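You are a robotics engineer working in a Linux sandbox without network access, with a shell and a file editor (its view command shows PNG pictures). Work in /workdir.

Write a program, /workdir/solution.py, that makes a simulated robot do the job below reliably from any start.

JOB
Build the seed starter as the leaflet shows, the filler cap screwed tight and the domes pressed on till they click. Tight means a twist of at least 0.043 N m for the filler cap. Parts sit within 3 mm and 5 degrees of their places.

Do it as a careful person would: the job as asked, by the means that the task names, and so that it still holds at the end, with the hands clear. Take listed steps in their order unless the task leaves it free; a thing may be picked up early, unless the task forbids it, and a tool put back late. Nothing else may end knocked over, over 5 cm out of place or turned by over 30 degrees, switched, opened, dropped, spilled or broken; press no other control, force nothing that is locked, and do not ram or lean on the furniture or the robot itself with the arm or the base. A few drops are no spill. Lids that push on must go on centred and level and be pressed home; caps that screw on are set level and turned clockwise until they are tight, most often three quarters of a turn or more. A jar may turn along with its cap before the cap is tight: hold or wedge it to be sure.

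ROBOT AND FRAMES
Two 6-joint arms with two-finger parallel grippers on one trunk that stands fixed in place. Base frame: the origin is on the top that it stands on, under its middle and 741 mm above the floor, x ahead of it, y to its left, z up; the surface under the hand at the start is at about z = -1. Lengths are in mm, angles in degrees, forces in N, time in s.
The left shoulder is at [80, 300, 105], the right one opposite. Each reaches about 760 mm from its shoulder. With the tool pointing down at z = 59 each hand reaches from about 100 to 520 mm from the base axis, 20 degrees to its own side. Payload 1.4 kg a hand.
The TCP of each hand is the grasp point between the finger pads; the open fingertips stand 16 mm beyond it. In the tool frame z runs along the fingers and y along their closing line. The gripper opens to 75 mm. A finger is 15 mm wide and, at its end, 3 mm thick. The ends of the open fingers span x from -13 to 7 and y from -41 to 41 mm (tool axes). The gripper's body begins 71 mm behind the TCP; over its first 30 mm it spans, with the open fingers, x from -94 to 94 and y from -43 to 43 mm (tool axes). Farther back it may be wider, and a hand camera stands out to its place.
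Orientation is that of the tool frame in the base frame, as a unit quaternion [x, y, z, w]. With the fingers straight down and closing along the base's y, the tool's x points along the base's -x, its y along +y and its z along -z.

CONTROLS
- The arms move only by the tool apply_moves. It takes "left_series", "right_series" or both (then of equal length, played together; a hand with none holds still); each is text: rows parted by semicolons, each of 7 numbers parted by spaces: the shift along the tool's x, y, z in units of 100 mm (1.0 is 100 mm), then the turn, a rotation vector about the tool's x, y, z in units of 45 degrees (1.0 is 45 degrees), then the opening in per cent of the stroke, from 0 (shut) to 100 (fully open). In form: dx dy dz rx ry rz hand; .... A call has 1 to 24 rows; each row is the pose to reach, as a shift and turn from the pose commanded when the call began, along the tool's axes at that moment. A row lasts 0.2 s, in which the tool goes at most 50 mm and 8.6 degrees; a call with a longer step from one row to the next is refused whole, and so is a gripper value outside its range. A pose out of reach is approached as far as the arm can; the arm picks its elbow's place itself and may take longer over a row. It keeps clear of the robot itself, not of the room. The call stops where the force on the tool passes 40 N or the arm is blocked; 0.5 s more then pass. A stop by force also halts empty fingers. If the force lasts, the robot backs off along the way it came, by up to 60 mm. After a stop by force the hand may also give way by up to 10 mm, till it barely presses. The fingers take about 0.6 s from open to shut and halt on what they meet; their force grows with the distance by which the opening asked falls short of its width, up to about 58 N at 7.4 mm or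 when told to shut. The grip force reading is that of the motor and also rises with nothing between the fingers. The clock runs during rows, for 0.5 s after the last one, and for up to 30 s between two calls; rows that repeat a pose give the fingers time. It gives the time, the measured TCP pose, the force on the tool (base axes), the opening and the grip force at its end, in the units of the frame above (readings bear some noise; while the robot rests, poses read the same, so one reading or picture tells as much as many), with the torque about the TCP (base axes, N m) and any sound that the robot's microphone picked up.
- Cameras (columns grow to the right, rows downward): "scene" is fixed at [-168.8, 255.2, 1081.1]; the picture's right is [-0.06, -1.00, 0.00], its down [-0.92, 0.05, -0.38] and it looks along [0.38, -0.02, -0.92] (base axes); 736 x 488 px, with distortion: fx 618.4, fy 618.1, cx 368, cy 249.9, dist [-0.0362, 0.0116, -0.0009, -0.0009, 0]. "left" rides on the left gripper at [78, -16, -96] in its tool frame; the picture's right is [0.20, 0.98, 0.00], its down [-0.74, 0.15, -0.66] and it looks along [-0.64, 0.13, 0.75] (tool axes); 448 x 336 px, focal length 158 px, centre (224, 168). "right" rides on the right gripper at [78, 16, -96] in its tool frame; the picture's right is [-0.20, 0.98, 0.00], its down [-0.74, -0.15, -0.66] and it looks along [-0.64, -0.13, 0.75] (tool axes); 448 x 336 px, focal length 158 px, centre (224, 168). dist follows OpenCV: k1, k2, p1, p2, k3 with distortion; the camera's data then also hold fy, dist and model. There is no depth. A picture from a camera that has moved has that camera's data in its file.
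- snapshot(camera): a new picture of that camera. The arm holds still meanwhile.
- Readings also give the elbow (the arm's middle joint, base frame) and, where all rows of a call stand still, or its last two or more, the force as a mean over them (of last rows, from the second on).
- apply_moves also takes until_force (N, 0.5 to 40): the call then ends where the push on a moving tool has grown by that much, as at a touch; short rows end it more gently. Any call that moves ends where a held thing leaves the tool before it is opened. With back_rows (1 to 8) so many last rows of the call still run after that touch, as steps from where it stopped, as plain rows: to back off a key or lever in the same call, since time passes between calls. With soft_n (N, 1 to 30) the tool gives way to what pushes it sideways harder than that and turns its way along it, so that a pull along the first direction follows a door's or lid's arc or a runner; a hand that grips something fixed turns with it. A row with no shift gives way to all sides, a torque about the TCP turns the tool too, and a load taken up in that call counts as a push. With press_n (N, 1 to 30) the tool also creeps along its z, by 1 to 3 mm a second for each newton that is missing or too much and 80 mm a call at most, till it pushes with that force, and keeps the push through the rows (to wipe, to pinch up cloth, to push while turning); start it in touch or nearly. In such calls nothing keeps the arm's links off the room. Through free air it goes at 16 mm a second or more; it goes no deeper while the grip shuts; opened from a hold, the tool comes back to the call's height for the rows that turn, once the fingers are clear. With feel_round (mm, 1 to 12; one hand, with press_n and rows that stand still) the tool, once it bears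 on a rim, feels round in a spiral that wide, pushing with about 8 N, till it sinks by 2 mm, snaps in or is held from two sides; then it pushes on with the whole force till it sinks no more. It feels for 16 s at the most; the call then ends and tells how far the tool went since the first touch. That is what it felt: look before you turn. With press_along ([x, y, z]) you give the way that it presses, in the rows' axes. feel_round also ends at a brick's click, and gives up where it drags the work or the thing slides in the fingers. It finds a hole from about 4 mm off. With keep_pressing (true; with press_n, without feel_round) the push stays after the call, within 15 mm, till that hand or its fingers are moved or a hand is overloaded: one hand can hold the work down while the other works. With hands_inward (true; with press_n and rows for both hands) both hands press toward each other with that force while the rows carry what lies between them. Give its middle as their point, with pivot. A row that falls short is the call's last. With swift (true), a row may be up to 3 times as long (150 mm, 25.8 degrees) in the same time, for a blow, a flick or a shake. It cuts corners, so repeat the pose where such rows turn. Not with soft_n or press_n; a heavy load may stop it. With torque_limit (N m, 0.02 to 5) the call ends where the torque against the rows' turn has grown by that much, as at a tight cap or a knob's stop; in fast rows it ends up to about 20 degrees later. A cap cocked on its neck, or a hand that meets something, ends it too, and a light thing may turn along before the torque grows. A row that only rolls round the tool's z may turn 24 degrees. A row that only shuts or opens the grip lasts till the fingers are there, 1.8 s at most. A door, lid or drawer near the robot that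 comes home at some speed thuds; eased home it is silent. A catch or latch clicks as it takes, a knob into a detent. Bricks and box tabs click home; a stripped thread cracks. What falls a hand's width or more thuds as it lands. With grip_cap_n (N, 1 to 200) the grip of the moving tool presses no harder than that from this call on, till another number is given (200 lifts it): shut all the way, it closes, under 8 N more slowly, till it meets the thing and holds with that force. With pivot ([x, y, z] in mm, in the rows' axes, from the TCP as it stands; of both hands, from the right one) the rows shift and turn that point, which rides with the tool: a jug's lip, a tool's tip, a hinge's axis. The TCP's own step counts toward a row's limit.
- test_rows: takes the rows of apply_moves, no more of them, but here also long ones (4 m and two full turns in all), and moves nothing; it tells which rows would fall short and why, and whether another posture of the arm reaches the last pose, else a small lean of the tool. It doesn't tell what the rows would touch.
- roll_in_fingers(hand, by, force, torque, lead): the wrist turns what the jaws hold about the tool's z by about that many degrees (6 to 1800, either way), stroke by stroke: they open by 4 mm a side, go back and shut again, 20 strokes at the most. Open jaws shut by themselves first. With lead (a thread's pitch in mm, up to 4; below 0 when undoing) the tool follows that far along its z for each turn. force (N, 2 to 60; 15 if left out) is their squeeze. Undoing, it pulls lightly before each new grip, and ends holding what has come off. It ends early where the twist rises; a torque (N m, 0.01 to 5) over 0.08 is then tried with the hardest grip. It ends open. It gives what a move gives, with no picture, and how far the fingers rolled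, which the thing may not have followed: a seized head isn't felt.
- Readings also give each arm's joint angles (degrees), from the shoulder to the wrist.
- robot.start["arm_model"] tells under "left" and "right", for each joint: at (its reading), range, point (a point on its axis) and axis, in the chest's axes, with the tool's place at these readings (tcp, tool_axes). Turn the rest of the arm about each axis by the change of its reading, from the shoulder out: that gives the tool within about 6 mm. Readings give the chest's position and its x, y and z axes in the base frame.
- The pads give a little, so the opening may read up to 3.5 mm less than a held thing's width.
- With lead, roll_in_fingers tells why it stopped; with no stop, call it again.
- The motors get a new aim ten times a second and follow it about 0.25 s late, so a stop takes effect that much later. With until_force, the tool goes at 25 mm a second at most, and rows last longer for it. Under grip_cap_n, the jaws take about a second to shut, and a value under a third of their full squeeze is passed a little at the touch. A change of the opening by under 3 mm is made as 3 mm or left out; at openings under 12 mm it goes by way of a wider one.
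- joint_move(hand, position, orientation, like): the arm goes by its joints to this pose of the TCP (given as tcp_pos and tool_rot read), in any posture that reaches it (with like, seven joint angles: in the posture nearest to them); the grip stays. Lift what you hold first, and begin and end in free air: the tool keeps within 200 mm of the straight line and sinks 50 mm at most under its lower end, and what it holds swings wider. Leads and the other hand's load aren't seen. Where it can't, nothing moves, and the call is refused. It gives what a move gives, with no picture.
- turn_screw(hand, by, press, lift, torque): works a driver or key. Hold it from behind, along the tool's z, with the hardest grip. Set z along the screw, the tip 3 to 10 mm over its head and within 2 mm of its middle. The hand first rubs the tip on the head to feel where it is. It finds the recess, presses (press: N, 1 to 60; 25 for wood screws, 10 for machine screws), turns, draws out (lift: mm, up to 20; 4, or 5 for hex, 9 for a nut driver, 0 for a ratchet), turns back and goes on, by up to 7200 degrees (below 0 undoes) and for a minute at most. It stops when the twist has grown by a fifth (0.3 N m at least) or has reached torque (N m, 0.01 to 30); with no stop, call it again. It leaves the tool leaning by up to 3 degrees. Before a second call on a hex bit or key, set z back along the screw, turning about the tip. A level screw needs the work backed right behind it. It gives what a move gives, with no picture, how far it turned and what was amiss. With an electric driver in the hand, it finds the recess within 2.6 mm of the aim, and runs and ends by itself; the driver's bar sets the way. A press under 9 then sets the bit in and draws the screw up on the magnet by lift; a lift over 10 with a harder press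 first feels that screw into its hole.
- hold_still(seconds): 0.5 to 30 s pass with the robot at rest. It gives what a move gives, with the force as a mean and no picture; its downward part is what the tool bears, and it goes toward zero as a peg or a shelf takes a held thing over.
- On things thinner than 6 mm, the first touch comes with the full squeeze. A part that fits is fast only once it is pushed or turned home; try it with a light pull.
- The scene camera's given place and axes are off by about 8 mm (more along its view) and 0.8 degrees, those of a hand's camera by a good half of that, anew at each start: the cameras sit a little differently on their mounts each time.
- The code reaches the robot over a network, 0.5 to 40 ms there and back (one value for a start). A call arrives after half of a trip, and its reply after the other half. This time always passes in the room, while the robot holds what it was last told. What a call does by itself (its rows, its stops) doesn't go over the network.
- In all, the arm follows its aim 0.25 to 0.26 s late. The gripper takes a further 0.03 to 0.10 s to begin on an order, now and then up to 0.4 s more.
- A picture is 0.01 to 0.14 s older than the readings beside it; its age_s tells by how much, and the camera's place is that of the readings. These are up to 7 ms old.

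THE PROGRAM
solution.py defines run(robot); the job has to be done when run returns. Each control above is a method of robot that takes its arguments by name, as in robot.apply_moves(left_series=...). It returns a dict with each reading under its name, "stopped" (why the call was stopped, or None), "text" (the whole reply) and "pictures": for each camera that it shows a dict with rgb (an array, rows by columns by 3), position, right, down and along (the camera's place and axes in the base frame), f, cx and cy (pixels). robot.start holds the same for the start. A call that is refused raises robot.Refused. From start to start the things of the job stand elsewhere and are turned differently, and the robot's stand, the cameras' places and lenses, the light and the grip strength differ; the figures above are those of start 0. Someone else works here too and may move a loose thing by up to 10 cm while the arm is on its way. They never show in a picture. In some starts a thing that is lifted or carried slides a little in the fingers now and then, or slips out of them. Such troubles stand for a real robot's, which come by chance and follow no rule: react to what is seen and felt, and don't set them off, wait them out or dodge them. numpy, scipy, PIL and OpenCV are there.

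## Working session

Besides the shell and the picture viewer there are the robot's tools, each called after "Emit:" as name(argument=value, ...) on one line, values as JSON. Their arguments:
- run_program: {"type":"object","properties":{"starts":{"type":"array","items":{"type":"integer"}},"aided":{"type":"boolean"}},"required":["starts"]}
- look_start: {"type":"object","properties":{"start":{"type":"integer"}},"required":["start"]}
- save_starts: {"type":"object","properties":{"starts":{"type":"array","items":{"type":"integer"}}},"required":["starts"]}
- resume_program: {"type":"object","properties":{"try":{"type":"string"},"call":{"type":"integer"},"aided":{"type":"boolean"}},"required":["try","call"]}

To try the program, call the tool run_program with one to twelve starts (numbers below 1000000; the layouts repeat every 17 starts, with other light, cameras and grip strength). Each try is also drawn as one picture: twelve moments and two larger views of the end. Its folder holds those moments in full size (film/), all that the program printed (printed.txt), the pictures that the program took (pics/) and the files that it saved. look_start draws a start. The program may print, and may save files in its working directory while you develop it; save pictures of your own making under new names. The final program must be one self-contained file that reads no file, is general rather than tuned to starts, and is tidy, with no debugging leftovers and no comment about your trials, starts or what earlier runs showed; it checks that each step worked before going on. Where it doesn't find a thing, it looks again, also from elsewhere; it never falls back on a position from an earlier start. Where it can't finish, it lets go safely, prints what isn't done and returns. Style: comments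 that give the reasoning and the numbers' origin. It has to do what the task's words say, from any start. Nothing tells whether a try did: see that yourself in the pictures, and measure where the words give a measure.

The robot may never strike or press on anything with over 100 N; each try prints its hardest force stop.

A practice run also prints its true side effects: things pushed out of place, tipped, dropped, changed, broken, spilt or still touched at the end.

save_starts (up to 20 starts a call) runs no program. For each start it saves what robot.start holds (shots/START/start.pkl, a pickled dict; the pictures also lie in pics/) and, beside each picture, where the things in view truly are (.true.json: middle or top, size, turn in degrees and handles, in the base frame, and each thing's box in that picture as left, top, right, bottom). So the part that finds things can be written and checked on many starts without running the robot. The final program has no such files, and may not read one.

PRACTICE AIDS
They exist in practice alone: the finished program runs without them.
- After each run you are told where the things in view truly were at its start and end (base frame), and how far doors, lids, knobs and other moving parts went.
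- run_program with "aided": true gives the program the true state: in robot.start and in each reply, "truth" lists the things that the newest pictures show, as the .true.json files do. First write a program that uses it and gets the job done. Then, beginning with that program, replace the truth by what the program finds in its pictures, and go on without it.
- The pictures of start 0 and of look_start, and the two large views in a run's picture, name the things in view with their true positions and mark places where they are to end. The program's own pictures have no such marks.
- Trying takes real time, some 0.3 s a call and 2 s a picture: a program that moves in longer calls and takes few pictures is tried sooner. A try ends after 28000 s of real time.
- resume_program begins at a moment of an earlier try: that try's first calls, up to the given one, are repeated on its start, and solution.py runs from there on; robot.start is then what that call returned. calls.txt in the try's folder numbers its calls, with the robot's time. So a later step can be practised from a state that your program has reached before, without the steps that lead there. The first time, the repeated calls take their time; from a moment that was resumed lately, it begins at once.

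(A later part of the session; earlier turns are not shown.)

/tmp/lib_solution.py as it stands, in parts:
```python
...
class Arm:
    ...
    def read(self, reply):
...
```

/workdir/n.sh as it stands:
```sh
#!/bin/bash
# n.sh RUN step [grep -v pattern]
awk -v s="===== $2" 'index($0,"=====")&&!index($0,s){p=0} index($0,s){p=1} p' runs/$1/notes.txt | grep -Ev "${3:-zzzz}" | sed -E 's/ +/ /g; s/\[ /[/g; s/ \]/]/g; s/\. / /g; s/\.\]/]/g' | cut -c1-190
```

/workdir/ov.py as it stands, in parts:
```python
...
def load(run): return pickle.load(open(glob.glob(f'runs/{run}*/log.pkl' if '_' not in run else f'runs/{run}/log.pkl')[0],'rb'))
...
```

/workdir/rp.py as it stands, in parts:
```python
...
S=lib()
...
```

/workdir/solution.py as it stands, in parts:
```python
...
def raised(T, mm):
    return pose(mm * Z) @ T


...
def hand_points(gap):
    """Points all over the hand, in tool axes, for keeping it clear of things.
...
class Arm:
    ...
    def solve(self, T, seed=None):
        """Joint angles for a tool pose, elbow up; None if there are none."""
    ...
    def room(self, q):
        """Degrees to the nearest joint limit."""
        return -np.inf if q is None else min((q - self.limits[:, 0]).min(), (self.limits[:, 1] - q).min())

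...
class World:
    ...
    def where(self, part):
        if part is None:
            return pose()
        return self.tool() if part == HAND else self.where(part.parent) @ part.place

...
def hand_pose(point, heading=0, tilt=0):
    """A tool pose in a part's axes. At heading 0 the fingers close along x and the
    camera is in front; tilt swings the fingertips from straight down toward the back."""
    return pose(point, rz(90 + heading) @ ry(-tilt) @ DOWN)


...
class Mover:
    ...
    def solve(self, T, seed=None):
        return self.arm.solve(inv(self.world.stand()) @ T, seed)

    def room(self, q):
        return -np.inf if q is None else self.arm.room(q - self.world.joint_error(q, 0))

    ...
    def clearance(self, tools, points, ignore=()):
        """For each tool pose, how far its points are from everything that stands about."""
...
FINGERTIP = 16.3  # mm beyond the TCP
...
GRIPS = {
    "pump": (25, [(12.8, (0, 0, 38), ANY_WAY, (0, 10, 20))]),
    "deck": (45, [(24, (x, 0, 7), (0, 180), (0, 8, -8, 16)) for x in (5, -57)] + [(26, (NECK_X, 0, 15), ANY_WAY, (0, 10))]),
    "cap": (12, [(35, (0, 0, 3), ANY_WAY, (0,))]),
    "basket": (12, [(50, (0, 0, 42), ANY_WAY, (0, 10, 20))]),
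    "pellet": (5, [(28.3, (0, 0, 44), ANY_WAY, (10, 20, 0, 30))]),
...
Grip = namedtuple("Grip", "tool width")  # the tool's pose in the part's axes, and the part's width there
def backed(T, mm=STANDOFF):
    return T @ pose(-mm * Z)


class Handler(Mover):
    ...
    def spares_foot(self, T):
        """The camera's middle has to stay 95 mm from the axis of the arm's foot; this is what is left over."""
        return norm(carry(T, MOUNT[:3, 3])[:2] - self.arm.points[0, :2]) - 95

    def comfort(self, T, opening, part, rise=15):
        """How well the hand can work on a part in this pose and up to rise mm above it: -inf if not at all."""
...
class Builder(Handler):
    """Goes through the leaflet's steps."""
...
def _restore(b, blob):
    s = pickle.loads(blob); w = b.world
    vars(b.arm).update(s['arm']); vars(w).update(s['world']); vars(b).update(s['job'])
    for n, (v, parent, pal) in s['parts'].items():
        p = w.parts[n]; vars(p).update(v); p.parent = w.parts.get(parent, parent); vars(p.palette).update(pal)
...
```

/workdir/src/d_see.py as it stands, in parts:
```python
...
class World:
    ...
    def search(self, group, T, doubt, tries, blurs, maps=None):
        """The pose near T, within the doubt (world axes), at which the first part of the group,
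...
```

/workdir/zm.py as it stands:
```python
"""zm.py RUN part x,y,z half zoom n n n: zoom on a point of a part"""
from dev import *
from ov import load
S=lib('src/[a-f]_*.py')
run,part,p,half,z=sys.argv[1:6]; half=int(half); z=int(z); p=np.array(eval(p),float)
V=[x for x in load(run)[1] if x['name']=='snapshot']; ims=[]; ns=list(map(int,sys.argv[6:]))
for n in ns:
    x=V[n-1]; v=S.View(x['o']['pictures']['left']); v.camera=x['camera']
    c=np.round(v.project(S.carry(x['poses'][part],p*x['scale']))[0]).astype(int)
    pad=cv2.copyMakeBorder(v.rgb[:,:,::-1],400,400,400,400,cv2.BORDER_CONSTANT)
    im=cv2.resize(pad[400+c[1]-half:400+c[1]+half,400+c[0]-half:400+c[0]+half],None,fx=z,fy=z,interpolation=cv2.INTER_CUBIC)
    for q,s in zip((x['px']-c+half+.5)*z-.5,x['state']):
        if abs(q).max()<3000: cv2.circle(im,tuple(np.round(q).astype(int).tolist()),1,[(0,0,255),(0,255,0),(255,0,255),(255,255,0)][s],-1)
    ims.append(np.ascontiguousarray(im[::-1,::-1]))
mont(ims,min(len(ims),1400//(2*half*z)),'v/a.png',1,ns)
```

View /workdir/v/a.png

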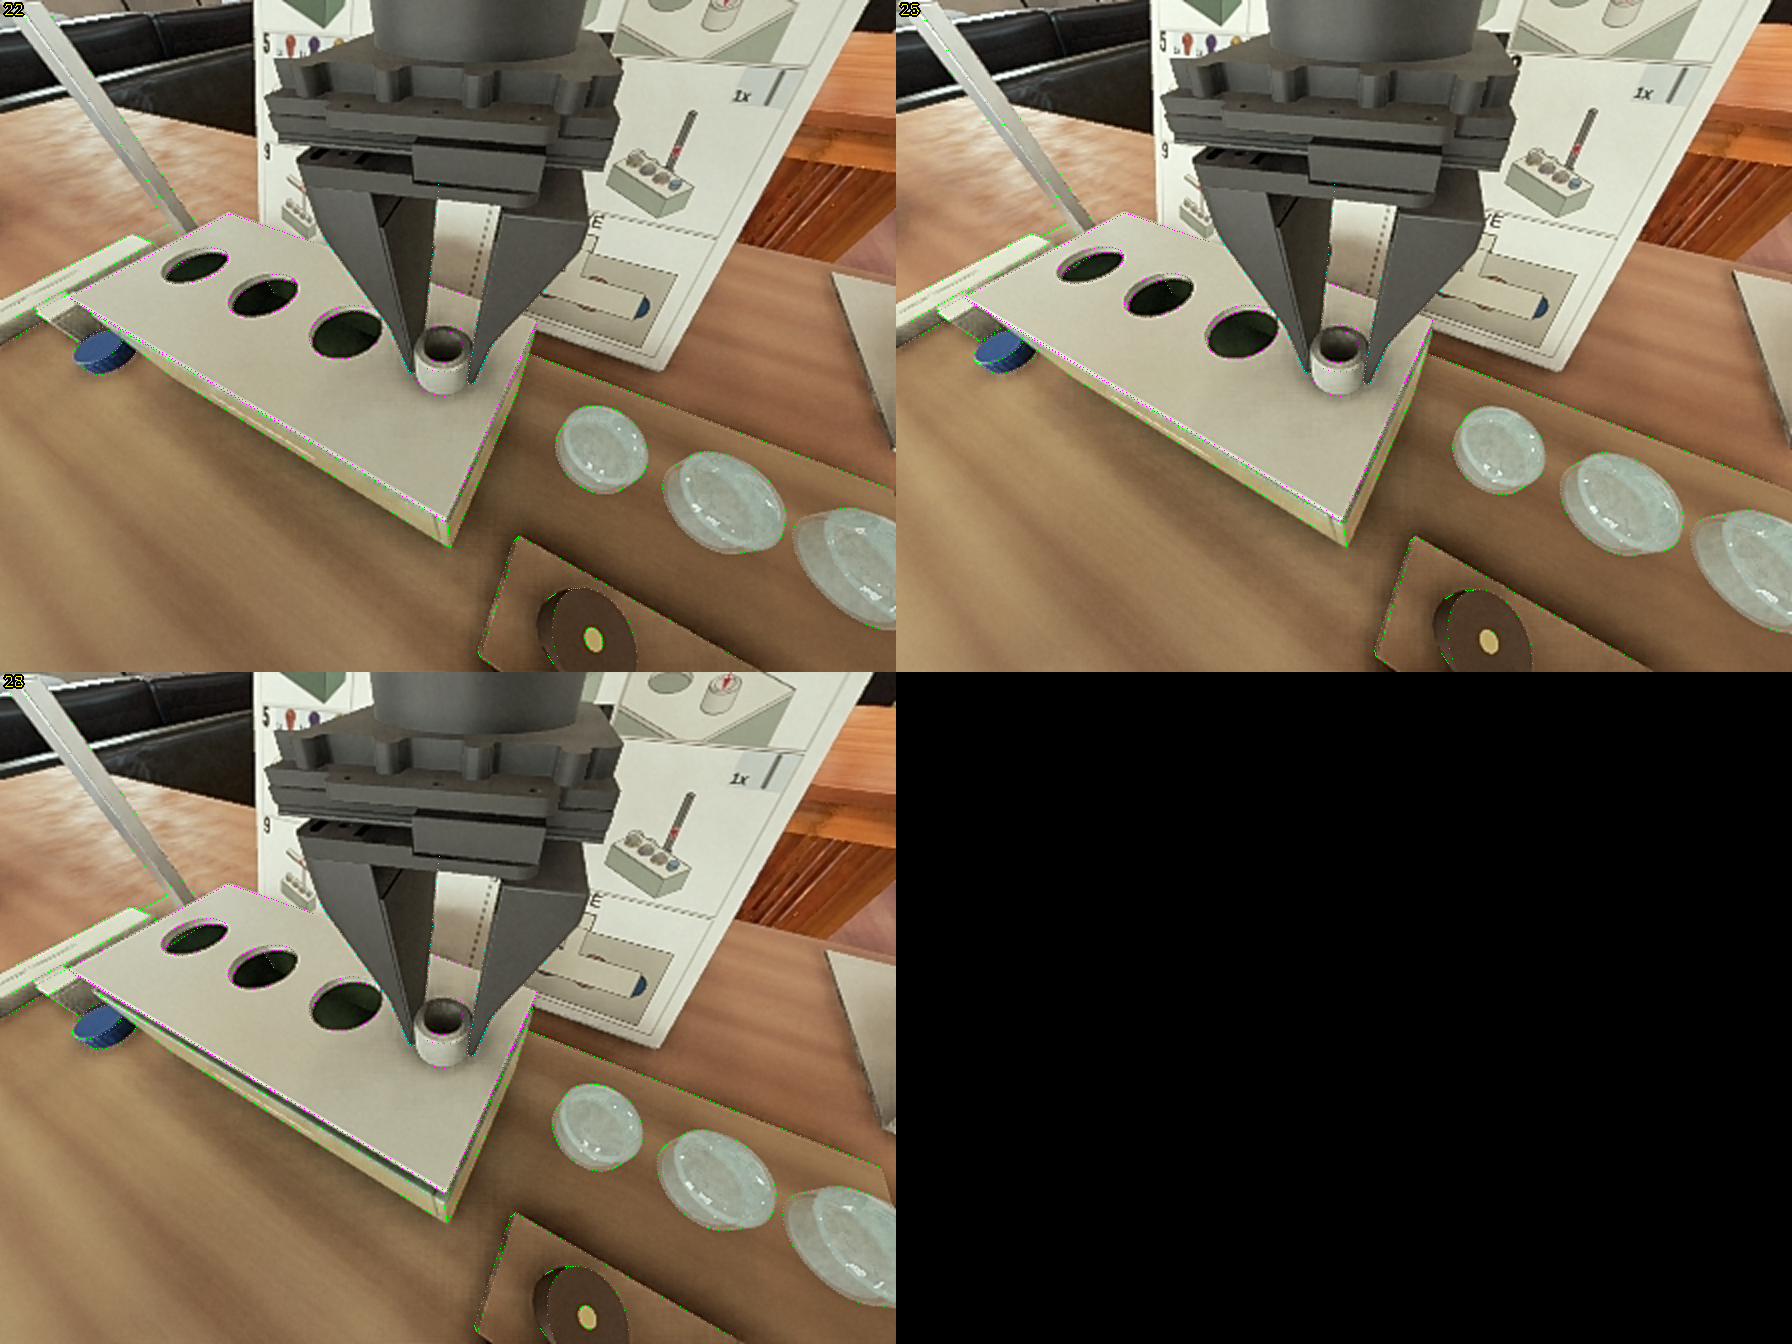

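```bash
cd /workdir && cat > st.py <<'E'
import sys,re,glob
for d in sorted(sum([glob.glob(f'runs/{p}*') for p in sys.argv[1:]],[])):
    try: L=open(d+'/notes.txt').read().split('\n')
    except: continue
    out={};cur=None
    for l in L:
        m=re.search(r'===== (.*) call',l)
        if m: cur=m[1]; out.setdefault(cur,[0,0]); out[cur][1]+=1
        if '] probe' in l: out[cur][0]+=1
    print(d[5:], ' '.join(f"{k[:3]}{k[-1] if k[-1].isdigit() else ''}:{v[0]}"+('!'*(v[1]-1)) for k,v in out.items()))
E
python st.py 019 020 021 022; cat dry.py; ./n.sh 022_start26 'dome 3' 'guess' | head -70
```

```text
019_start18 pum:1 dec:1 cap:1 yel:1 pur:1 ora:1 pel1:1 pel2:1 pel3:1 dom1:1 dom2:1 dom3:1 mas:1 lam:0
019_start4 pum:1 dec:1 cap:3 yel:1 pur:1 ora:1 pel1:1 pel2:1 pel3:1 dom1:1 dom2:1 dom3:1 mas:3 lam:8
020_start20 mas:1 lam:1
020_start23 mas:1 lam:4
020_start4 mas:1 lam:1
020_start5 mas:4 lam:1
021_start22 pum:1 dec:0
021_start24 pum:1 dec:0
021_start25 pum:1 dec:1 cap:2 yel:1 pur:1 ora:1 pel1:1 pel2:1 pel3:1 dom1:1 dom2:1 dom3:1 mas:1 lam:1
021_start26 pum:1 dec:0
021_start27 pum:1 dec:0
021_start28 pum:1 dec:1 cap:6 yel:1 pur:1 ora:1 pel1:1 pel2:1 pel3:1 dom1:1 dom2:1 dom3:1 mas:1 lam:0
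022_start24 pum:1 dec:1 cap:4 yel:1 pur:1 ora:1 pel1:1 pel2:1 pel3:1 dom1:1 dom2:1 dom3:1 mas:1 lam:3!!
022_start26 pum:1 dec:1 cap:2 yel:1 pur:1 ora:1 pel1:1 pel2:1 pel3:1 dom1:1 dom2:1 dom3:4!!!
022_start27 pum:1 dec:24!!! cap:1 yel:1 pur:1 ora:0!
022_start29 pum:1 dec:0!!!
022_start30 pum:2 dec:1 cap:1 yel:1 pur:1 ora:0!
022_start31 pum:1 dec:1 cap:1 yel:1 pur:1 ora:1 pel1:1 pel2:1 pel3:1 dom1:1 dom2:1 dom3:1 mas:1 lam:4
022_start32 pum:2 dec:1 cap:1 yel:1 pur:1 ora:0!
022_start33 pum:1 dec:1 cap:2 yel:1 pur:1 ora:0!
"""dry run of the planner on an ideal arm"""
import sys,time,pickle,numpy as np
import solution as S
from ov import load
start=load('015_start1')[0]; lay=np.load('layouts.npy')
class Offline:
    Refused=KeyError
    def __init__(s): s.start=start; s.a=S.Arm(s); s.q=s.a.q.copy(); s.aim=s.q.copy(); s.gap=75; s.rows=0
    def go(s,aim):
        s.aim=aim; l=s.a.lag(s.q,1); s.q=np.clip(s.q,aim-l,aim+l)
    def reply(s):
        T=s.a.tool(s.q)
        return {'left_joint angles':np.insert(s.q,2,0),'left_tcp_pos':T[:3,3],'left_tool_rot':S.Rotation.from_matrix(T[:3,:3]).as_quat(),'left_finger_gap':s.gap,'left_force':[0,0,0],'left_moment':[0,0,0],'stopped':None}
    def joint_move(s,like,**k): s.go(np.array(like)[S.JOINTS]); return s.reply()
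    def apply_moves(s,left_series,**k):
        T=s.a.tool(s.aim)
        for r in left_series.split(';'):
            v=np.array(r.split(),float); s.go(s.a.solve(T@S.pose(v[:3]*100,S.turn(np.radians(v[3:6]*45))),s.aim)); s.rows+=1
        s.gap=max(v[6]*.75,W[0] if v[6]==0 else 0)
        return s.reply()
W=[0]
_shut=S.Handler.shut_on
def shut(m,width,*a): W[0]=width; _shut(m,width,*a)
S.Handler.shut_on=shut
S.Builder.press=lambda *a: None
S.TIGHT=-1; S.Mover.push=lambda *a,**k: None
_la=S.Handler.look_at
def la(m,p):
    if p.kind=='cap' and p.parent is not m.world.board: p.place[2,3]=18
    _la(m,p)
S.Handler.look_at=la
def look(w,*a,first=False,**k):
    if first:
        cx,cy,z,yaw,k=L; k*=240/250; d=np.zeros(len(w.doubt)); d[42]=k-w.scale; w.shift(d)
        w.board.place=S.pose((cx,cy,0),S.rz(yaw))@S.pose((0,-11.6*k,0)); w.errors[38]=-z
    for p in w.parts.values(): p.shown=50; p.edge_match=p.colour_match=1.
    return 1.
S.World.look=look
S.say=lambda *a: (S.note(*a), print(*a) if ':' in str(a[0]) else 0)
for s in map(int,sys.argv[1:]):
    L=lay[s]; S.LOG.clear(); S.NOTES.clear(); r=Offline(); S.run(r)
    print(s,r.rows,[n.split()[2] for n in S.NOTES if ' grip ' in n],[n for n in S.NOTES if 'turn round' in n])
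    open('/tmp/notes.txt','w').write('\n'.join(S.NOTES))
[336] ===== dome 3 call 336
[336] grip 41.12 [41.2 41.6 70.4 68.5 89.4 -3.3]
[338] realign dome 3 1.26 1.45 [-0.2 -0.1 -0.6 -0 -0.1 2.1]
[338] look#101 0.95 | err [-1.5 -5.6 -0.5] true 375 41 20 tilt 0 yaw -89
[338] at dome 3 54.14 0.94 0.76
[340] look#102 0.95 | err [-1.6 -5.5 -0.5] true 375 41 20 tilt 0 yaw -89
[340] at dome 3 58.88 0.96 0.78
[341] settle True 1 [2.5 -3.5 4.7 -0.8 -1.2 -0.1] -> [0.3 -0.9 -1.7 0.4 -0 -0.2]
[342] settle True 0 [-0 -0.3 -0.5 0.2 -0.5 -0.1] -> [-0 -0.3 -0.5 0.2 -0.5 -0.1]
[345] realign dome 3 0.13 1.07 [3 -2.6 2 -1.4 -1 0.2]
[345] look#103 0.96 dome 3:38/0.97/0.75 | err [-2.2 -4.4 0.5] true 378 41 46 tilt 0 yaw -89
[345] in hand [-1.1 -1.2 -3.8 -2.3 1.6 0.2] 42.60
[347] realign dome 3 0.81 0.99 [1.9 -1.5 0.1 -4 -4.5 0.1]
[347] look#104 0.84 dome 3:39/0.82/0.84 | err [-0.3 -4.6 -1.4] true 338 311 132 tilt 1 yaw -89
[347] at tank 116.32 0.87 0.50
[349] realign dome 3 0.83 0.92 [2.1 -1.1 -2.3 1.4 1.8 -1.3]
[349] look#105 0.84 dome 3:38/0.79/0.82 | err [-0.1 -4.7 -0.8] true 338 311 117 tilt 1 yaw -89
[357] settle True 8 [-0.4 -0 -8.2 -0.5 -0.5 -0] -> [-0.2 0.1 -8.1 -1.1 0.4 -3.6]
[358] realign dome 3 0.87 0.92 [1.7 -1.1 -2.1 0.1 0.5 -0.2]
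[358] look#106 0.84 dome 3:38/0.85/0.82 | err [-0.5 -4.9 -0.9] true 338 311 117 tilt 1 yaw -86
[358] settle True 0 [-0.1 -0 -8.1 -1.1 0.4 -3.5] -> [-0.1 -0 -8.1 -1.1 0.4 -3.5]
[360] realign dome 3 0.83 0.92 [-0.2 0.3 -0.5 4.6 5.1 0.7]
[360] look#107 0.83 dome 3:39/0.80/0.79 | err [-0.3 -4.6 -1.2] true 338 311 105 tilt 3 yaw -86
[360] probe -4.19 [-2.6 0.7 2.1]
[360] lowered -1.68 [-2.6 0.7 2.1]
[361] press 10 [-3 -0.6 11.2]
[362] press 15 [-0.3 1 17.4]
[363] press 20 [-1 0.2 22.4]
[364] press 25 [-1.7 1.6 26.1]
[365] press 30 [-0.9 -0.5 30.7]
[366] press 35 [-1.6 0.5 35.7]
[366] dome 3: the dome 3 has not clicked
[367] ===== dome 3 call 367
[369] realign dome 3 1.00 1.04 [0.8 -0.5 -1.3 0.8 -0.2 -2.5]
[369] look#108 0.85 dome 3:39/0.90/0.86 | err [-0.3 -5.4 -0.9] true 339 312 133 tilt 1 yaw -89
[369] at tank 113.57 0.89 0.53
[371] realign dome 3 0.88 0.92 [0.6 -0.1 -0.6 1.6 1.6 -1.9]
[371] look#109 0.84 dome 3:39/0.87/0.82 | err [0.3 -5.5 -0.9] true 337 313 117 tilt 1 yaw -89
[373] settle True 2 [0.2 -0.9 -8.1 0.1 0.2 -0.2] -> [0.1 0.3 -9 0.8 0.2 0.8]
[374] realign dome 3 0.87 0.93 [1.2 -0.7 -1.9 4.6 4.6 2.2]
[374] look#110 0.83 dome 3:39/0.82/0.84 | err [-0.4 -4.6 -0.9] true 338 311 118 tilt 2 yaw -90
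[378] settle True 4 [0 0.3 -9.1 0.4 -0.1 0.8] -> [-0.1 -0 -8.4 0.3 0.2 0.3]
[380] realign dome 3 0.86 0.92 [1 -0.5 -1.1 0.3 0.2 -2.1]
[380] look#111 0.82 dome 3:39/0.82/0.79 | err [-0 -4.8 -0.6] true 338 312 105 tilt 2 yaw -89
[380] probe -3.60 [-1.3 -0.1 2.5]
[380] lowered -1.09 [-1.3 -0.1 2.5]
[381] press 10 [-0.9 0.9 12.3]
[382] press 15 [-1.3 -0.7 16.1]
[383] press 20 [-1.2 -0.9 24.1]
[384] press 25 [-1.5 -1.1 27.1]
[385] press 30 [-2.5 -0.1 30.8]
[386] press 35 [-1.9 -0.2 36.1]
[386] dome 3: the dome 3 has not clicked
[387] ===== dome 3 call 387
[389] realign dome 3 1.01 1.07 [0.5 0 -0.8 0.7 0.8 -1]
[389] realign tank 0.94 1.01 [0.5 -0.6 0.5 -0.1 0 -0.2]
[389] look#112 0.83 dome 3:39/0.94/0.87 | err [-0.7 -5 -0.3] true 338 312 133 tilt 3 yaw -44
[389] at tank 116.63 0.77 0.75
[391] realign dome 3 0.94 0.96 [0.6 0.1 -0.6 0.1 0.4 -1.8]
[391] look#113 0.82 dome 3:39/0.95/0.83 | err [-0.4 -4.4 -0.6] true 338 312 115 tilt 2 yaw -44
[392] settle True 1 [-0.4 -0.4 -6.3 0 0.1 0.1] -> [0.2 0.2 -7.8 0.1 0.7 -0.4]
[393] realign dome 3 0.95 0.98 [0.7 0.1 -0.6 -0.2 -0.3 -2.5]
[393] look#114 0.83 dome 3:39/0.96/0.82 | err [-0.5 -4.8 -0.3] true 337 312 116 tilt 3 yaw -44
[399] settle True 6 [0.5 0.2 -7.7 0.2 0.8 -0.3] -> [-0.5 -0 -7.2 0.3 1 0.4]
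[401] realign dome 3 0.91 0.95 [1.4 0.1 -1.7 0.3 0.5 0.9]
[401] look#115 0.81 dome 3:39/0.91/0.81 | err [-0.3 -4.5 0.3] true 338 312 104 tilt 1 yaw -44
[401] probe -3.73 [-2.8 -0.7 1.9]
[401] lowered -1.21 [-2.8 -0.7 1.9]
[402] press 10 [-1.8 -0.5 12.5]
[403] press 15 [-1 -0.8 17.2]
```

```bash
cd /workdir && ./n.sh 022_start26 'dome 3' 'guess|realign|press' | sed -n '38,70p'; grep -h heard runs/022_start26/notes.txt | cut -c1-200; ./n.sh 022_start26 'dome 2' 'guess|realign'; python zm.py 022_start26 'orange basket' 0,0,55 45 6 104 107 108 111 112 115 116 119
```

```text
[399] settle True 6 [0.5 0.2 -7.7 0.2 0.8 -0.3] -> [-0.5 -0 -7.2 0.3 1 0.4]
[401] look#115 0.81 dome 3:39/0.91/0.81 | err [-0.3 -4.5 0.3] true 338 312 104 tilt 1 yaw -44
[401] probe -3.73 [-2.8 -0.7 1.9]
[401] lowered -1.21 [-2.8 -0.7 1.9]
[407] dome 3: the dome 3 has not clicked
[408] ===== dome 3 call 408
[410] look#116 0.85 dome 3:39/0.89/0.85 | err [-0.3 -4.8 -0.3] true 336 313 130 tilt 1 yaw -89
[410] at tank 115.84 0.88 0.61
[412] look#117 0.84 dome 3:39/0.88/0.82 | err [-0.4 -5.5 -0.6] true 338 313 116 tilt 2 yaw -89
[417] settle True 5 [0.1 -0.1 -7.3 0 -0.3 -0.1] -> [-0.1 -0.4 -7.9 -0.3 0.4 0.5]
[418] look#118 0.84 dome 3:39/0.88/0.83 | err [-0.4 -5.1 -1] true 338 313 117 tilt 2 yaw -90
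[419] settle True 1 [0.1 -0.6 -8 -0.3 0.3 0.4] -> [-0 0 -7.7 0 0.3 1]
[421] look#119 0.83 dome 3:39/0.84/0.79 | err [-0.8 -4.9 -0.6] true 339 312 105 tilt 2 yaw -90
[421] probe -3.55 [-1 0.1 2.1]
[421] lowered -1.04 [-1 0.1 2.1]
[427] dome 3: the dome 3 has not clicked
[307] EXTRA apply_moves {'heard': 'snap'}
[332] EXTRA apply_moves {'heard': 'snap'}
[311] ===== dome 2 call 311
[311] grip 40.23 [37.7 30.5 88.4 61.7 89.5 -36.8]
[313] look#93 0.86 | err [-1.3 -5.8 -0.6] true 374 103 20 tilt 0 yaw -89
[313] at dome 2 54.32 0.93 0.77
[315] look#94 0.85 | err [-1.2 -5.8 -0.6] true 374 103 20 tilt 0 yaw -89
[315] at dome 2 60.04 0.95 0.77
[315] settle True 0 [-0.4 0.4 1 0.2 -0.2 0.1] -> [-0.4 0.4 1 0.2 -0.2 0.1]
[316] settle True 0 [0.6 -0.1 -0.4 0.2 -0.1 0.1] -> [0.6 -0.1 -0.4 0.2 -0.1 0.1]
[319] look#95 0.83 dome 2:40/0.80/0.78 | err [-1.1 -5.3 -1.6] true 376 102 45 tilt 0 yaw -89
[319] in hand [-1 -0.6 0.2 -0.2 -0.2 -0.1] 42.60
[321] look#96 0.85 dome 2:40/0.93/0.88 yellow basket:47/0.80/0.25 | err [0.5 -4.6 -2.1] true 335 370 133 tilt 0 yaw -59
[321] at tank 71.47 0.91 0.49
[323] look#97 0.84 dome 2:42/0.89/0.88 yellow basket:49/0.75/0.33 | err [0.4 -4.7 -1.4] true 337 372 117 tilt 0 yaw -59
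[327] settle True 4 [-0.4 -1.7 -7.6 -0 -0.1 0] -> [-0.2 -0.2 -8.1 0.6 0.3 1.6]
[328] look#98 0.85 dome 2:42/0.90/0.88 | err [1.4 -4.9 -2] true 336 371 118 tilt 1 yaw -61
[328] settle True 0 [-0.3 -0.4 -8 0.6 0.4 1.5] -> [-0.3 -0.4 -8 0.6 0.4 1.5]
[330] look#99 0.85 dome 2:42/0.81/0.90 | err [0.6 -5.1 -2.2] true 337 371 105 tilt 2 yaw -61
[330] probe -5.18 [-1.8 -1.7 3.7]
[330] lowered -2.66 [-1.8 -1.7 3.7]
[331] press 10 [-1.6 -0.8 11.2]
[332] EXTRA apply_moves {'heard': 'snap'}
[332] press 15 [-0.3 -1.2 16.5]
[336] look#100 0.84 yellow basket:42/0.79/0.33 | err [-0.2 -4.2 -0.9] true 337 370 103 tilt 0 yaw -61
[336] dome 2 True 0.88 0.88 [-0.1 0.3 -0] 0
```

View /workdir/v/a.png

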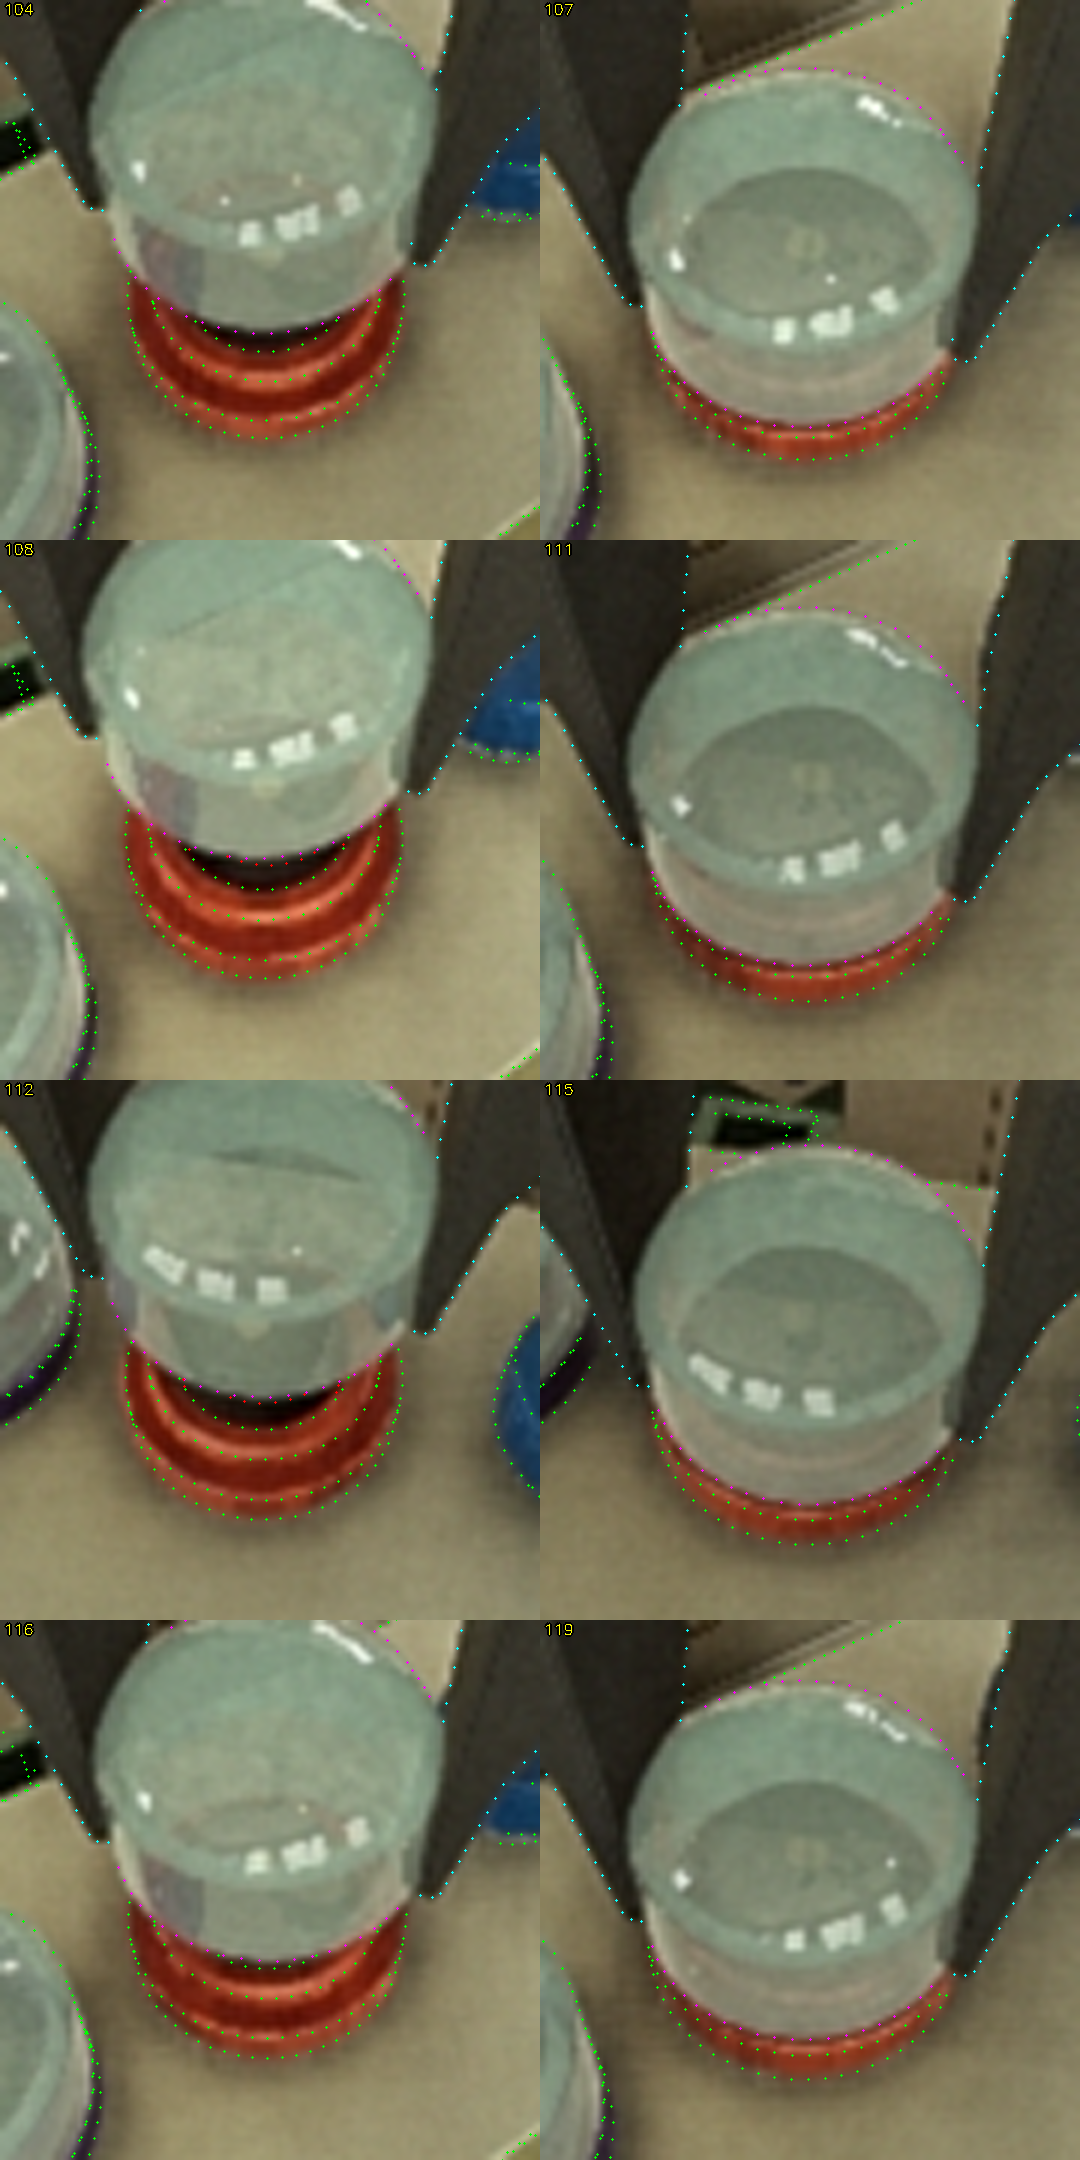

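```bash
cd /workdir && ./n.sh 022_start24 lamp 'guess|realign|settle' | tail -62 | cut -c1-130; echo;  ./n.sh 022_start31 lamp 'guess|realign|settle' | tail -42 | cut -c1-130
```

```text
[447] ===== lamp call 447
[447] turn round 40.73 [-129.3 -129.3] 35.00 [-31.8 -29.4 19.3]
[449] look#122 0.87 | err [0.7 0.8 0.4] true 271 669 22 tilt 0 yaw -179
[449] at lamp 226.04 0.83 0.65
[451] look#123 0.85 | err [0.8 0.9 0.4] true 271 669 22 tilt 0 yaw -179
[451] at lamp 231.49 0.82 0.63
[460] look#124 0.83 lamp:211/0.82/0.63 | err [1.7 0.7 -0.1] true 270 669 47 tilt 0 yaw -178
[463] look#125 0.81 lamp:212/0.81/0.60 | err [0.4 1.3 0.6] true 199 512 37 tilt 1 yaw -54
[467] grip 40.68 [-59.5 -13.6 144.6 13.9 76 -19.6]
[470] look#126 0.80 | err [0.7 1.5 0.4] true 199 512 22 tilt 0 yaw -54
[470] at lamp 340.56 0.74 0.62
[472] look#127 0.77 | err [0.9 1.6 0.4] true 199 512 22 tilt 0 yaw -54
[472] at lamp 319.07 0.74 0.61
[476] look#128 0.80 lamp:223/0.78/0.59 | err [2.6 2.6 0.2] true 197 511 53 tilt 0 yaw -54
[476] in hand [0.1 -0.7 1.4 2.2 -0 -0] 27.90
[480] look#129 0.76 lamp:225/0.83/0.54 | err [1.6 0.3 0.1] true 363 381 266 tilt 12 yaw -88
[482] touch [3.1 5 -5.8] [-12.3 7.9 0.1] [-0.7 1.5 1]
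[483] slid [-5.6 -1.2 -7.5] [-13.4 7.9 1.2] [5.4 -0.8 3.3]
[484] half [-1.9 -0.3 -9.6] [-5.9 4.1 -0] [4.4 0.3 2.5]
[485] upright [-1.1 0.1 -11.5] [-0.1 0.5 -0.3] [4.1 1.3 2.2]
[486] look#130 0.70 lamp:223/0.70/0.60 | err [1.2 1 0.9] true 356 388 239 tilt 3 yaw -88
[486] probe -11.24 [4.1 1.3 2.2]
[488] lowered 9.32 [-1.6 -0.6 8.8]
[489] pushed 8.96 [-0.2 -1.6 7.5]
[489] lamp: the lamp does not come to rest at its depth
[490] ===== lamp call 490
[493] look#131 0.81 lamp:219/0.84/0.54 | err [0.6 0.6 -0.2] true 364 382 267 tilt 13 yaw -89
[497] touch [5.4 4.8 -6.2] [-12.5 8.3 0.3] [-1.1 0.3 1]
[498] slid [-2.5 -2.6 -8.6] [-13.9 8.5 1.6] [5.8 -0.3 4.2]
[499] half [-0.7 -0.4 -13] [-6.3 3.8 0.1] [5 -0.3 2.7]
[500] upright [-0.4 -0 -15.5] [-0.5 0.3 -0.3] [3.1 0.3 1.9]
[501] look#132 0.64 lamp:218/0.62/0.60 | err [1.3 0.4 1.1] true 356 388 235 tilt 5 yaw -88
[501] probe -15.26 [3.1 0.3 1.9]
[503] lowered 7.51 [-2.4 -1 6.7]
[504] pushed 7.36 [0.3 0.9 11.3]
[504] lamp: the lamp does not come to rest at its depth
[505] ===== lamp call 505
[508] look#133 0.80 lamp:215/0.83/0.53 | err [0.9 1 0.1] true 365 380 268 tilt 12 yaw -89
[510] touch [3.1 6.5 -6.2] [-12 8.3 0.4] [-1.7 0.7 0.7]
[511] slid [-4.5 -0.7 -8.3] [-13.2 8.5 1.7] [4.7 -0.8 2.6]
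[512] half [-1.7 -0.6 -11] [-5.9 4.3 0.1] [3.4 0 3.7]
[513] upright [-0.7 0.6 -13.8] [-0.2 -0 -0.1] [2.9 0.4 1.5]
[514] look#134 0.65 lamp:215/0.62/0.60 | err [0.9 0.6 0.5] true 357 388 237 tilt 4 yaw -88
[514] probe -13.74 [2.9 0.4 1.5]
[516] lowered 8.11 [-3.2 0.4 7.9]
[517] pushed -2.47 [1.5 -0.6 5.8]
[521] look#135 0.81 | err [2.1 -0.4 1.3] true 356 389 225 tilt 3 yaw -89
[521] lamp True 0.80 0.60 [-0.1 -0.3 -0.1] 0

[363] at lamp 236.95 0.78 0.69
[371] look#113 0.78 lamp:215/0.76/0.69 | err [-0.5 0.1 -0.5] true 309 614 43 tilt 0 yaw 177
[374] look#114 0.82 lamp:216/0.76/0.69 | err [-0.1 -0.3 -0.3] true 225 468 34 tilt 1 yaw -60
[378] grip 40.91 [-46.9 -17.9 148.3 13.1 80.5 -13.1]
[380] look#115 0.76 | err [0.1 0.1 -0.1] true 224 467 20 tilt 0 yaw -60
[380] at lamp 348.09 0.68 0.67
[382] look#116 0.75 | err [0.1 0.2 -0.1] true 224 467 20 tilt 0 yaw -60
[382] at lamp 334.47 0.68 0.67
[389] look#117 0.80 lamp:236/0.71/0.65 | err [0.8 0.8 0.3] true 223 466 49 tilt 0 yaw -59
[389] in hand [0 -0.8 -1 -0.4 0.1 0.3] 27.40
[393] look#118 0.70 lamp:235/0.67/0.66 | err [1.2 -0.9 0] true 376 321 258 tilt 14 yaw -94
[402] touch [2.8 8.1 -2.9] [-11.3 8.7 0.2] [-0.4 0.5 2]
[403] slid [-4.7 1.2 -2.6] [-12.3 8.8 1.1] [4.3 -2 3.7]
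[404] half [0 5 -0.7] [-3.7 4.5 -0.5] [3.7 -0.5 5]
[405] upright [1.1 6.3 1] [3.1 0.5 -0.2] [3.4 0.2 5.4]
[406] look#119 0.63 lamp:234/0.63/0.63 | err [1.6 -0.2 0.1] true 374 327 244 tilt 3 yaw -93
[406] probe 0.78 [3.4 0.2 5.4]
[409] look#120 0.72 lamp:235/0.67/0.66 | err [1.2 -0.6 0.1] true 376 322 260 tilt 14 yaw -94
[411] touch [5.2 7.6 -3.4] [-11.5 7.9 -0] [-2.3 0.3 2.9]
[412] slid [-1.6 -0.7 -3.2] [-12.7 7.7 1.1] [3.1 -1.9 3.5]
[413] half [0.5 3.5 -1] [-3.9 4.3 -0.5] [4.4 -1.5 5.7]
[414] upright [-0.1 6.2 1] [3.2 -0.1 -0.4] [2.7 -0.6 5.9]
[415] look#121 0.64 lamp:234/0.62/0.63 | err [1.7 0.3 0.9] true 374 328 243 tilt 4 yaw -94
[415] probe 0.67 [2.7 -0.6 5.9]
[418] look#122 0.68 lamp:234/0.67/0.66 | err [1.8 -0.2 0.9] true 376 321 258 tilt 14 yaw -94
[421] touch [3.7 7.6 -3.6] [-12.3 8.3 0.3] [-2.8 0.5 2.6]
[422] slid [-3.2 -1.9 -3.2] [-13.7 8.4 1.5] [5.6 -1.5 4.5]
[423] half [0 3.9 -1] [-3.5 4.2 -0.3] [3.1 -0.6 5.6]
[424] upright [0.4 5.8 0.8] [2.9 0.3 -0.4] [3 0.1 6.6]
[425] look#123 0.65 lamp:234/0.62/0.63 | err [1.9 -0.4 0.1] true 375 328 244 tilt 3 yaw -94
[425] probe 0.60 [3 0.1 6.6]
[428] look#124 0.67 lamp:234/0.68/0.66 tank:28/0.45/0.49 | err [1.5 -0.7 0.5] true 374 322 257 tilt 14 yaw -94
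[431] touch [3.4 4.7 -3.8] [-13.8 7.8 0.4] [-2.5 0.6 -1.3]
[432] slid [-3.5 -2.4 -5.1] [-15.2 8 1.5] [6.3 -1.3 2.9]
[433] half [0.2 1.8 -10.6] [-5.6 4.3 -0.3] [3.6 -0.1 4.4]
[434] upright [1.1 1 -15.3] [-0.5 0.1 -0.2] [2.8 0.2 2.3]
[435] look#125 0.65 lamp:235/0.65/0.57 | err [1.6 -0.7 0.5] true 368 328 230 tilt 0 yaw -93
[435] probe -15.20 [2.8 0.2 2.3]
[437] lowered 0.06 [-2.4 -0.9 4.3]
[438] pushed 0.08 [-1.6 0.4 7]
[442] look#126 0.72 | err [-0.3 -0.7 0.6] true 366 328 220 tilt 3 yaw -94
[442] lamp True 0.64 0.64 [0.6 0.3 -0] 0
```

```bash
cd /workdir && cat rp.py; cat > t9.py <<'E'
import sys,pickle,zlib,numpy as np
import solution as S
from solution import *
def at(run,step):
    st=pickle.load(open(f'runs/{run}/state.pkl','rb'))
    class R: start=st[0]
    b=S.Builder(R); S._restore(b,zlib.decompress(st[1][step][1])); return b
if __name__=='__main__':
  for run in sys.argv[1:]:
    b=at(run,'deck'); w=b.world; p=w.parts['deck']; seat=raised(w.spot(w.parts['tank'],(0,0,67.2)),2)
    print(run,w.scale)
    for i,(width,spot,hs,ts) in enumerate(GRIPS['deck'][1][:2]):
        for t in ts:
            for h in hs[:1]:
                g=Grip(hand_pose(np.array(spot)*w.scale+FINGERTIP*Z,h,t),width*w.scale)
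                o=[]
                for T,op in((w.where(p)@g.tool,g.width+14),(seat@g.tool,g.width+8)):
                    o+=[round(b.comfort(T,op,p),1),b.clearance([T],hand_points(op),[p]),round(min(b.spares_foot(T),b.spares_foot(backed(T)))),round(b.room(b.solve(T)))]
                print(i,t,h,*o)
E
python t9.py 022_start27 022_start26
```

```text
"""replay of the looks of a run from a step's checkpoint on"""
from dev import *
from ov import load
import zlib
S=lib()
def replay(run,step=None):
    start,L=load(run); r=Fake(start); b=S.Builder(r); w,a=b.world,b.arm; first=0
    if step:
        ST=pickle.load(open(f'runs/{run}/state.pkl','rb'))[1]; first,blob=ST[step]; s=pickle.loads(zlib.decompress(blob))
        if L[0]['name']!='joint_move': first-=min(v[0] for v in ST.values())
        vars(a).update(s['arm']); vars(w).update(s['world']); vars(b).update(s['job'])
        for n,(v,parent,pal) in s['parts'].items():
            p=w.parts[n]; vars(p).update(v); p.parent=w.parts.get(parent,parent); vars(p.palette).update(pal)
    n=sum(x['name']=='snapshot' for x in L[:first])
    for x in L[first:]:
        if x['name']!='snapshot': a.read(x['o']); continue
        for e in x['events']:
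            if e[0]=='put': w.put(w.parts[e[1]],w.parts.get(e[2],e[2]),e[3],e[4])
            else: w.loosen(w.parts[e[1]],e[2])
        for k,p in w.parts.items(): p.lost=k in x['lost']
        a.aim=x['aim']; r.next=x['o']; n+=1; w.look(*[w.parts[k] for k in x['watched']],**x['kw'])
        yield n,b,x
022_start27 0.9369752990052266
0 0 0 -inf [3.5] -31 33 20.9 [20.2] 102 19
0 8 0 -inf [5.8] -49 29 20.9 [22.5] 84 27
0 -8 0 -inf [0.5] -17 29 18.6 [18.6] 116 11
0 16 0 -inf [5.5] -64 25 20.9 [24.9] 67 35
1 0 0 14.6 [3.6] 0 34 20.7 [20.2] 114 18
1 8 0 -inf [5.8] -10 33 20.7 [22.5] 97 27
1 -8 0 9.2 [0.5] 10 30 18.1 [18.6] 128 10
1 16 0 -inf [5.5] -18 28 20.7 [24.9] 82 35
022_start26 0.9340994766389829
0 0 0 -inf [3.8] -39 34 20.9 [20.1] 93 21
0 8 0 -inf [5.8] -57 30 20.9 [22.5] 75 29
0 -8 0 -inf [0.8] -25 31 19.9 [18.6] 107 13
0 16 0 -inf [5.5] -72 25 20.9 [24.7] 58 37
1 0 0 -inf [3.8] -7 36 20.7 [20.1] 105 21
1 8 0 -inf [5.8] -17 33 20.7 [22.5] 88 29
1 -8 0 7.2 [0.8] 3 32 19.5 [18.6] 119 13
1 16 0 -inf [5.5] -23 29 20.7 [24.7] 73 37
```

```bash
cd /workdir && for d in runs/01[6-9]* runs/02*; do awk -v d=$d '/realign/{ s=$0; gsub(/\[ +/,"[",s); n=split(s,a,/ \[/); m=split(a[1],b," "); if (b[m]-b[m-1]>0.45) print substr(d,6), s}' $d/notes.txt 2>/dev/null| sed -E 's/ +/ /g' | cut -c1-100; done | head -60; grep -hE '\] [a-z0-9 ]+ (True|False) [01]\.' runs/02[12]*/notes.txt | sed -E 's/ +/ /g' | awk '/False/ || $NF>2' | head -30; grep -h -A3 '] touch' runs/02*/notes.txt | grep -E 'touch|slid' | sed -E 's/ +/ /g; s/\[ /[/g' | awk '/\] \[1[0-9]/' | head -30
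```

```text
019_start18 [46] realign deck 0.53 1.30 [-1.7 29. -0.4 0.1 -0.3 -0.2]
019_start4 [264] realign pellet 1 0.63 1.12 [3.1 -1.6 -0.4 -0.4 -0.5 -1.1]
019_start4 [509] realign lamp 0.29 0.94 [-1.6 -0.2 -2.9 0.1 2.9 0.7]
019_start4 [515] realign lamp 0.18 0.87 [-3.5 0.2 4.1 0.4 3.8 0.1]
019_start4 [518] realign lamp 0.28 0.94 [-1.1 -0.3 -1.5 -0.5 -0.7 0.2]
019_start4 [524] realign lamp 0.19 0.84 [-3.2 0.6 4.1 0.5 3.1 -0. ]
019_start4 [527] realign lamp 0.25 0.93 [-0.6 0.4 -2.6 -1. -1.7 -0.7]
019_start4 [533] realign lamp 0.22 0.88 [-3.9 0.2 5.2 1.3 3.9 1. ]
019_start4 [536] realign lamp 0.25 0.95 [-1.3 -0.1 -1.8 -0.7 -1.1 0.2]
019_start4 [542] realign lamp 0.22 0.80 [-3.2 0.6 2.6 1. 2.8 -0.3]
019_start4 [545] realign lamp 0.23 0.87 [-1.4 0.6 -2.4 -0.5 -1.1 -0.4]
019_start4 [551] realign lamp 0.18 0.79 [-3.4 0.3 3.4 1.3 2.6 0.7]
019_start4 [554] realign lamp 0.21 0.93 [-1.7 0.8 -1.5 -0.4 -0.4 0.1]
019_start4 [560] realign lamp 0.25 0.81 [-3.8 0.7 2.7 1.6 3. 0.6]
019_start4 [563] realign lamp 0.25 0.92 [-1.4 0.7 -2.1 -0.6 -0.9 -0. ]
019_start4 [569] realign lamp 0.35 0.81 [-3.2 1.1 2.4 1.4 2.7 0.1]
019_start4 [572] realign lamp 0.26 0.92 [-1.4 0.7 -1.9 -0.8 -0.6 0. ]
019_start4 [578] realign lamp 0.26 0.81 [-3.2 1.3 3. 1.8 2.6 0.7]
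020_start20 [77] realign lamp 0.50 1.02 [-0.3 -0.2 0.7 -0.6 1.4 -0.1]
020_start23 [77] realign lamp 0.27 1.02 [0.2 -0. 0.9 -0.1 1.8 0.2]
021_start25 [260] realign pellet 3 0.71 1.22 [2.6 -1.7 0.6 -0.7 -1.3 -0.8]
021_start25 [305] realign dome 2 0.59 1.10 [1.4 -1.9 0.7 -2.1 -1.7 -2.4]
021_start25 [395] realign lamp 0.42 0.96 [-1.1 -0.3 1.3 -0.9 1.3 0.2]
022_start24 [400] realign dome 3 0.34 1.11 [3. -1.1 1.7 -1.8 -3.6 0.8]
022_start24 [493] realign lamp 0.40 0.89 [-2.4 -0.3 1.9 0. 2.7 0.4]
022_start24 [508] realign lamp 0.15 0.84 [-1.6 -0.2 2.8 -0.3 1.4 -0.2]
022_start26 [232] realign pellet 1 0.62 1.11 [5. -1.6 -1. 0.1 -1. -0.8]
022_start26 [345] realign dome 3 0.13 1.07 [3. -2.6 2. -1.4 -1. 0.2]
022_start30 [90] realign cap 0.77 1.26 [0. 0.8 1.1 -5.4 1.4 -1.4]
022_start31 [228] realign pellet 2 0.55 1.16 [10.4 3.2 -2.1 1.5 -5. 3.5]
[202] cap True 0.93 1.00 [ 0.2 -0.3 -0.8] 4
[156] cap True 0.92 0.98 [-0.1 -0.6 0.2] 5
[415] cap True 0.93 0.99 [ 0.2 -0.2 -0.2] 3
[158] cap True 0.91 1.00 [-0.1 -0.4 0.6] 3
[132] cap True 0.90 0.99 [ 0.1 -0.5 0.1] 4
[153] cap True 0.90 0.99 [-0.1 -0.5 0.2] 4
[141] cap True 0.88 0.98 [-0.1 -0.8 0.1] 5
[35] touch [2.6 3.8 -1.8] [11.3 -8.3 -0.5] [-1. -0.9 2.3]
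[36] slid [-0.6 1.4 -3.9] [11.3 -9.4 0.6] [0.9 -3.1 0.7]
[33] touch [3.8 4.3 -3.4] [11. -8.4 -0.2] [-0.1 -1.4 2.2]
[34] slid [-0.3 3.6 -3.8] [11.1 -9.5 0.8] [1. -2.8 -1.3]
[32] touch [3.4 3.1 -2.1] [10.6 -8.2 0.3] [-0.9 -1.3 2.4]
[33] slid [0.2 0.6 -3.4] [10.4 -9.4 1.2] [-0.4 -2. 0.5]
[36] touch [4.3 5.3 -1.9] [11.1 -8.7 -0.2] [-2.4 -0.8 3.1]
[37] slid [4. 5.8 -1.9] [11.5 -10.8 1.3] [-0.1 -2.6 1.2]
[45] touch [2.8 4.1 -1.5] [10.9 -8.8 0.4] [-1.6 -0.9 3.2]
[46] slid [2.2 4.5 -1.6] [11.3 -10.6 1.4] [-0.6 -2.2 2. ]
[54] touch [3.9 4.6 -1.3] [11. -8.6 0.3] [-4. -3.5 3.1]
[55] slid [4. 4.8 -1.1] [11.4 -10.5 1.1] [-2.1 -2.1 1.5]
[63] touch [4.9 3.9 -2.1] [10.7 -8.8 0.2] [-2.2 -1.3 4.1]
[64] slid [2.2 2.5 -3.1] [10.8 -10.4 1.5] [0.1 -2.3 1. ]
[360] touch [3.9 4.6 -0.8] [11.3 -8.2 -0.3] [-3.7 -0.2 4.3]
[361] slid [-0.8 -1.8 -0.1] [11. -8.4 0.6] [4.3 -1. 3.1]
[427] touch [4.1 2.9 -2.5] [11.2 -8.6 0.3] [-2.5 -0.6 3.9]
[428] slid [-1.8 0.2 -4.2] [10.9 -8.6 1.5] [6. 0.2 2.8]
[436] touch [3.3 4.8 -2.8] [11.4 -8.3 -0.6] [-0.8 -0.6 3.3]
[437] slid [-0.1 0.4 -2.8] [11.3 -8.8 0.4] [5.7 -0.5 3.6]
[348] touch [4.5 4.7 -4.4] [10.9 -8.6 -0.1] [-0.6 0.3 2.5]
[349] slid [0.4 0.7 -5.6] [10.8 -8.9 0.6] [6.7 -0.9 2.6]
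```

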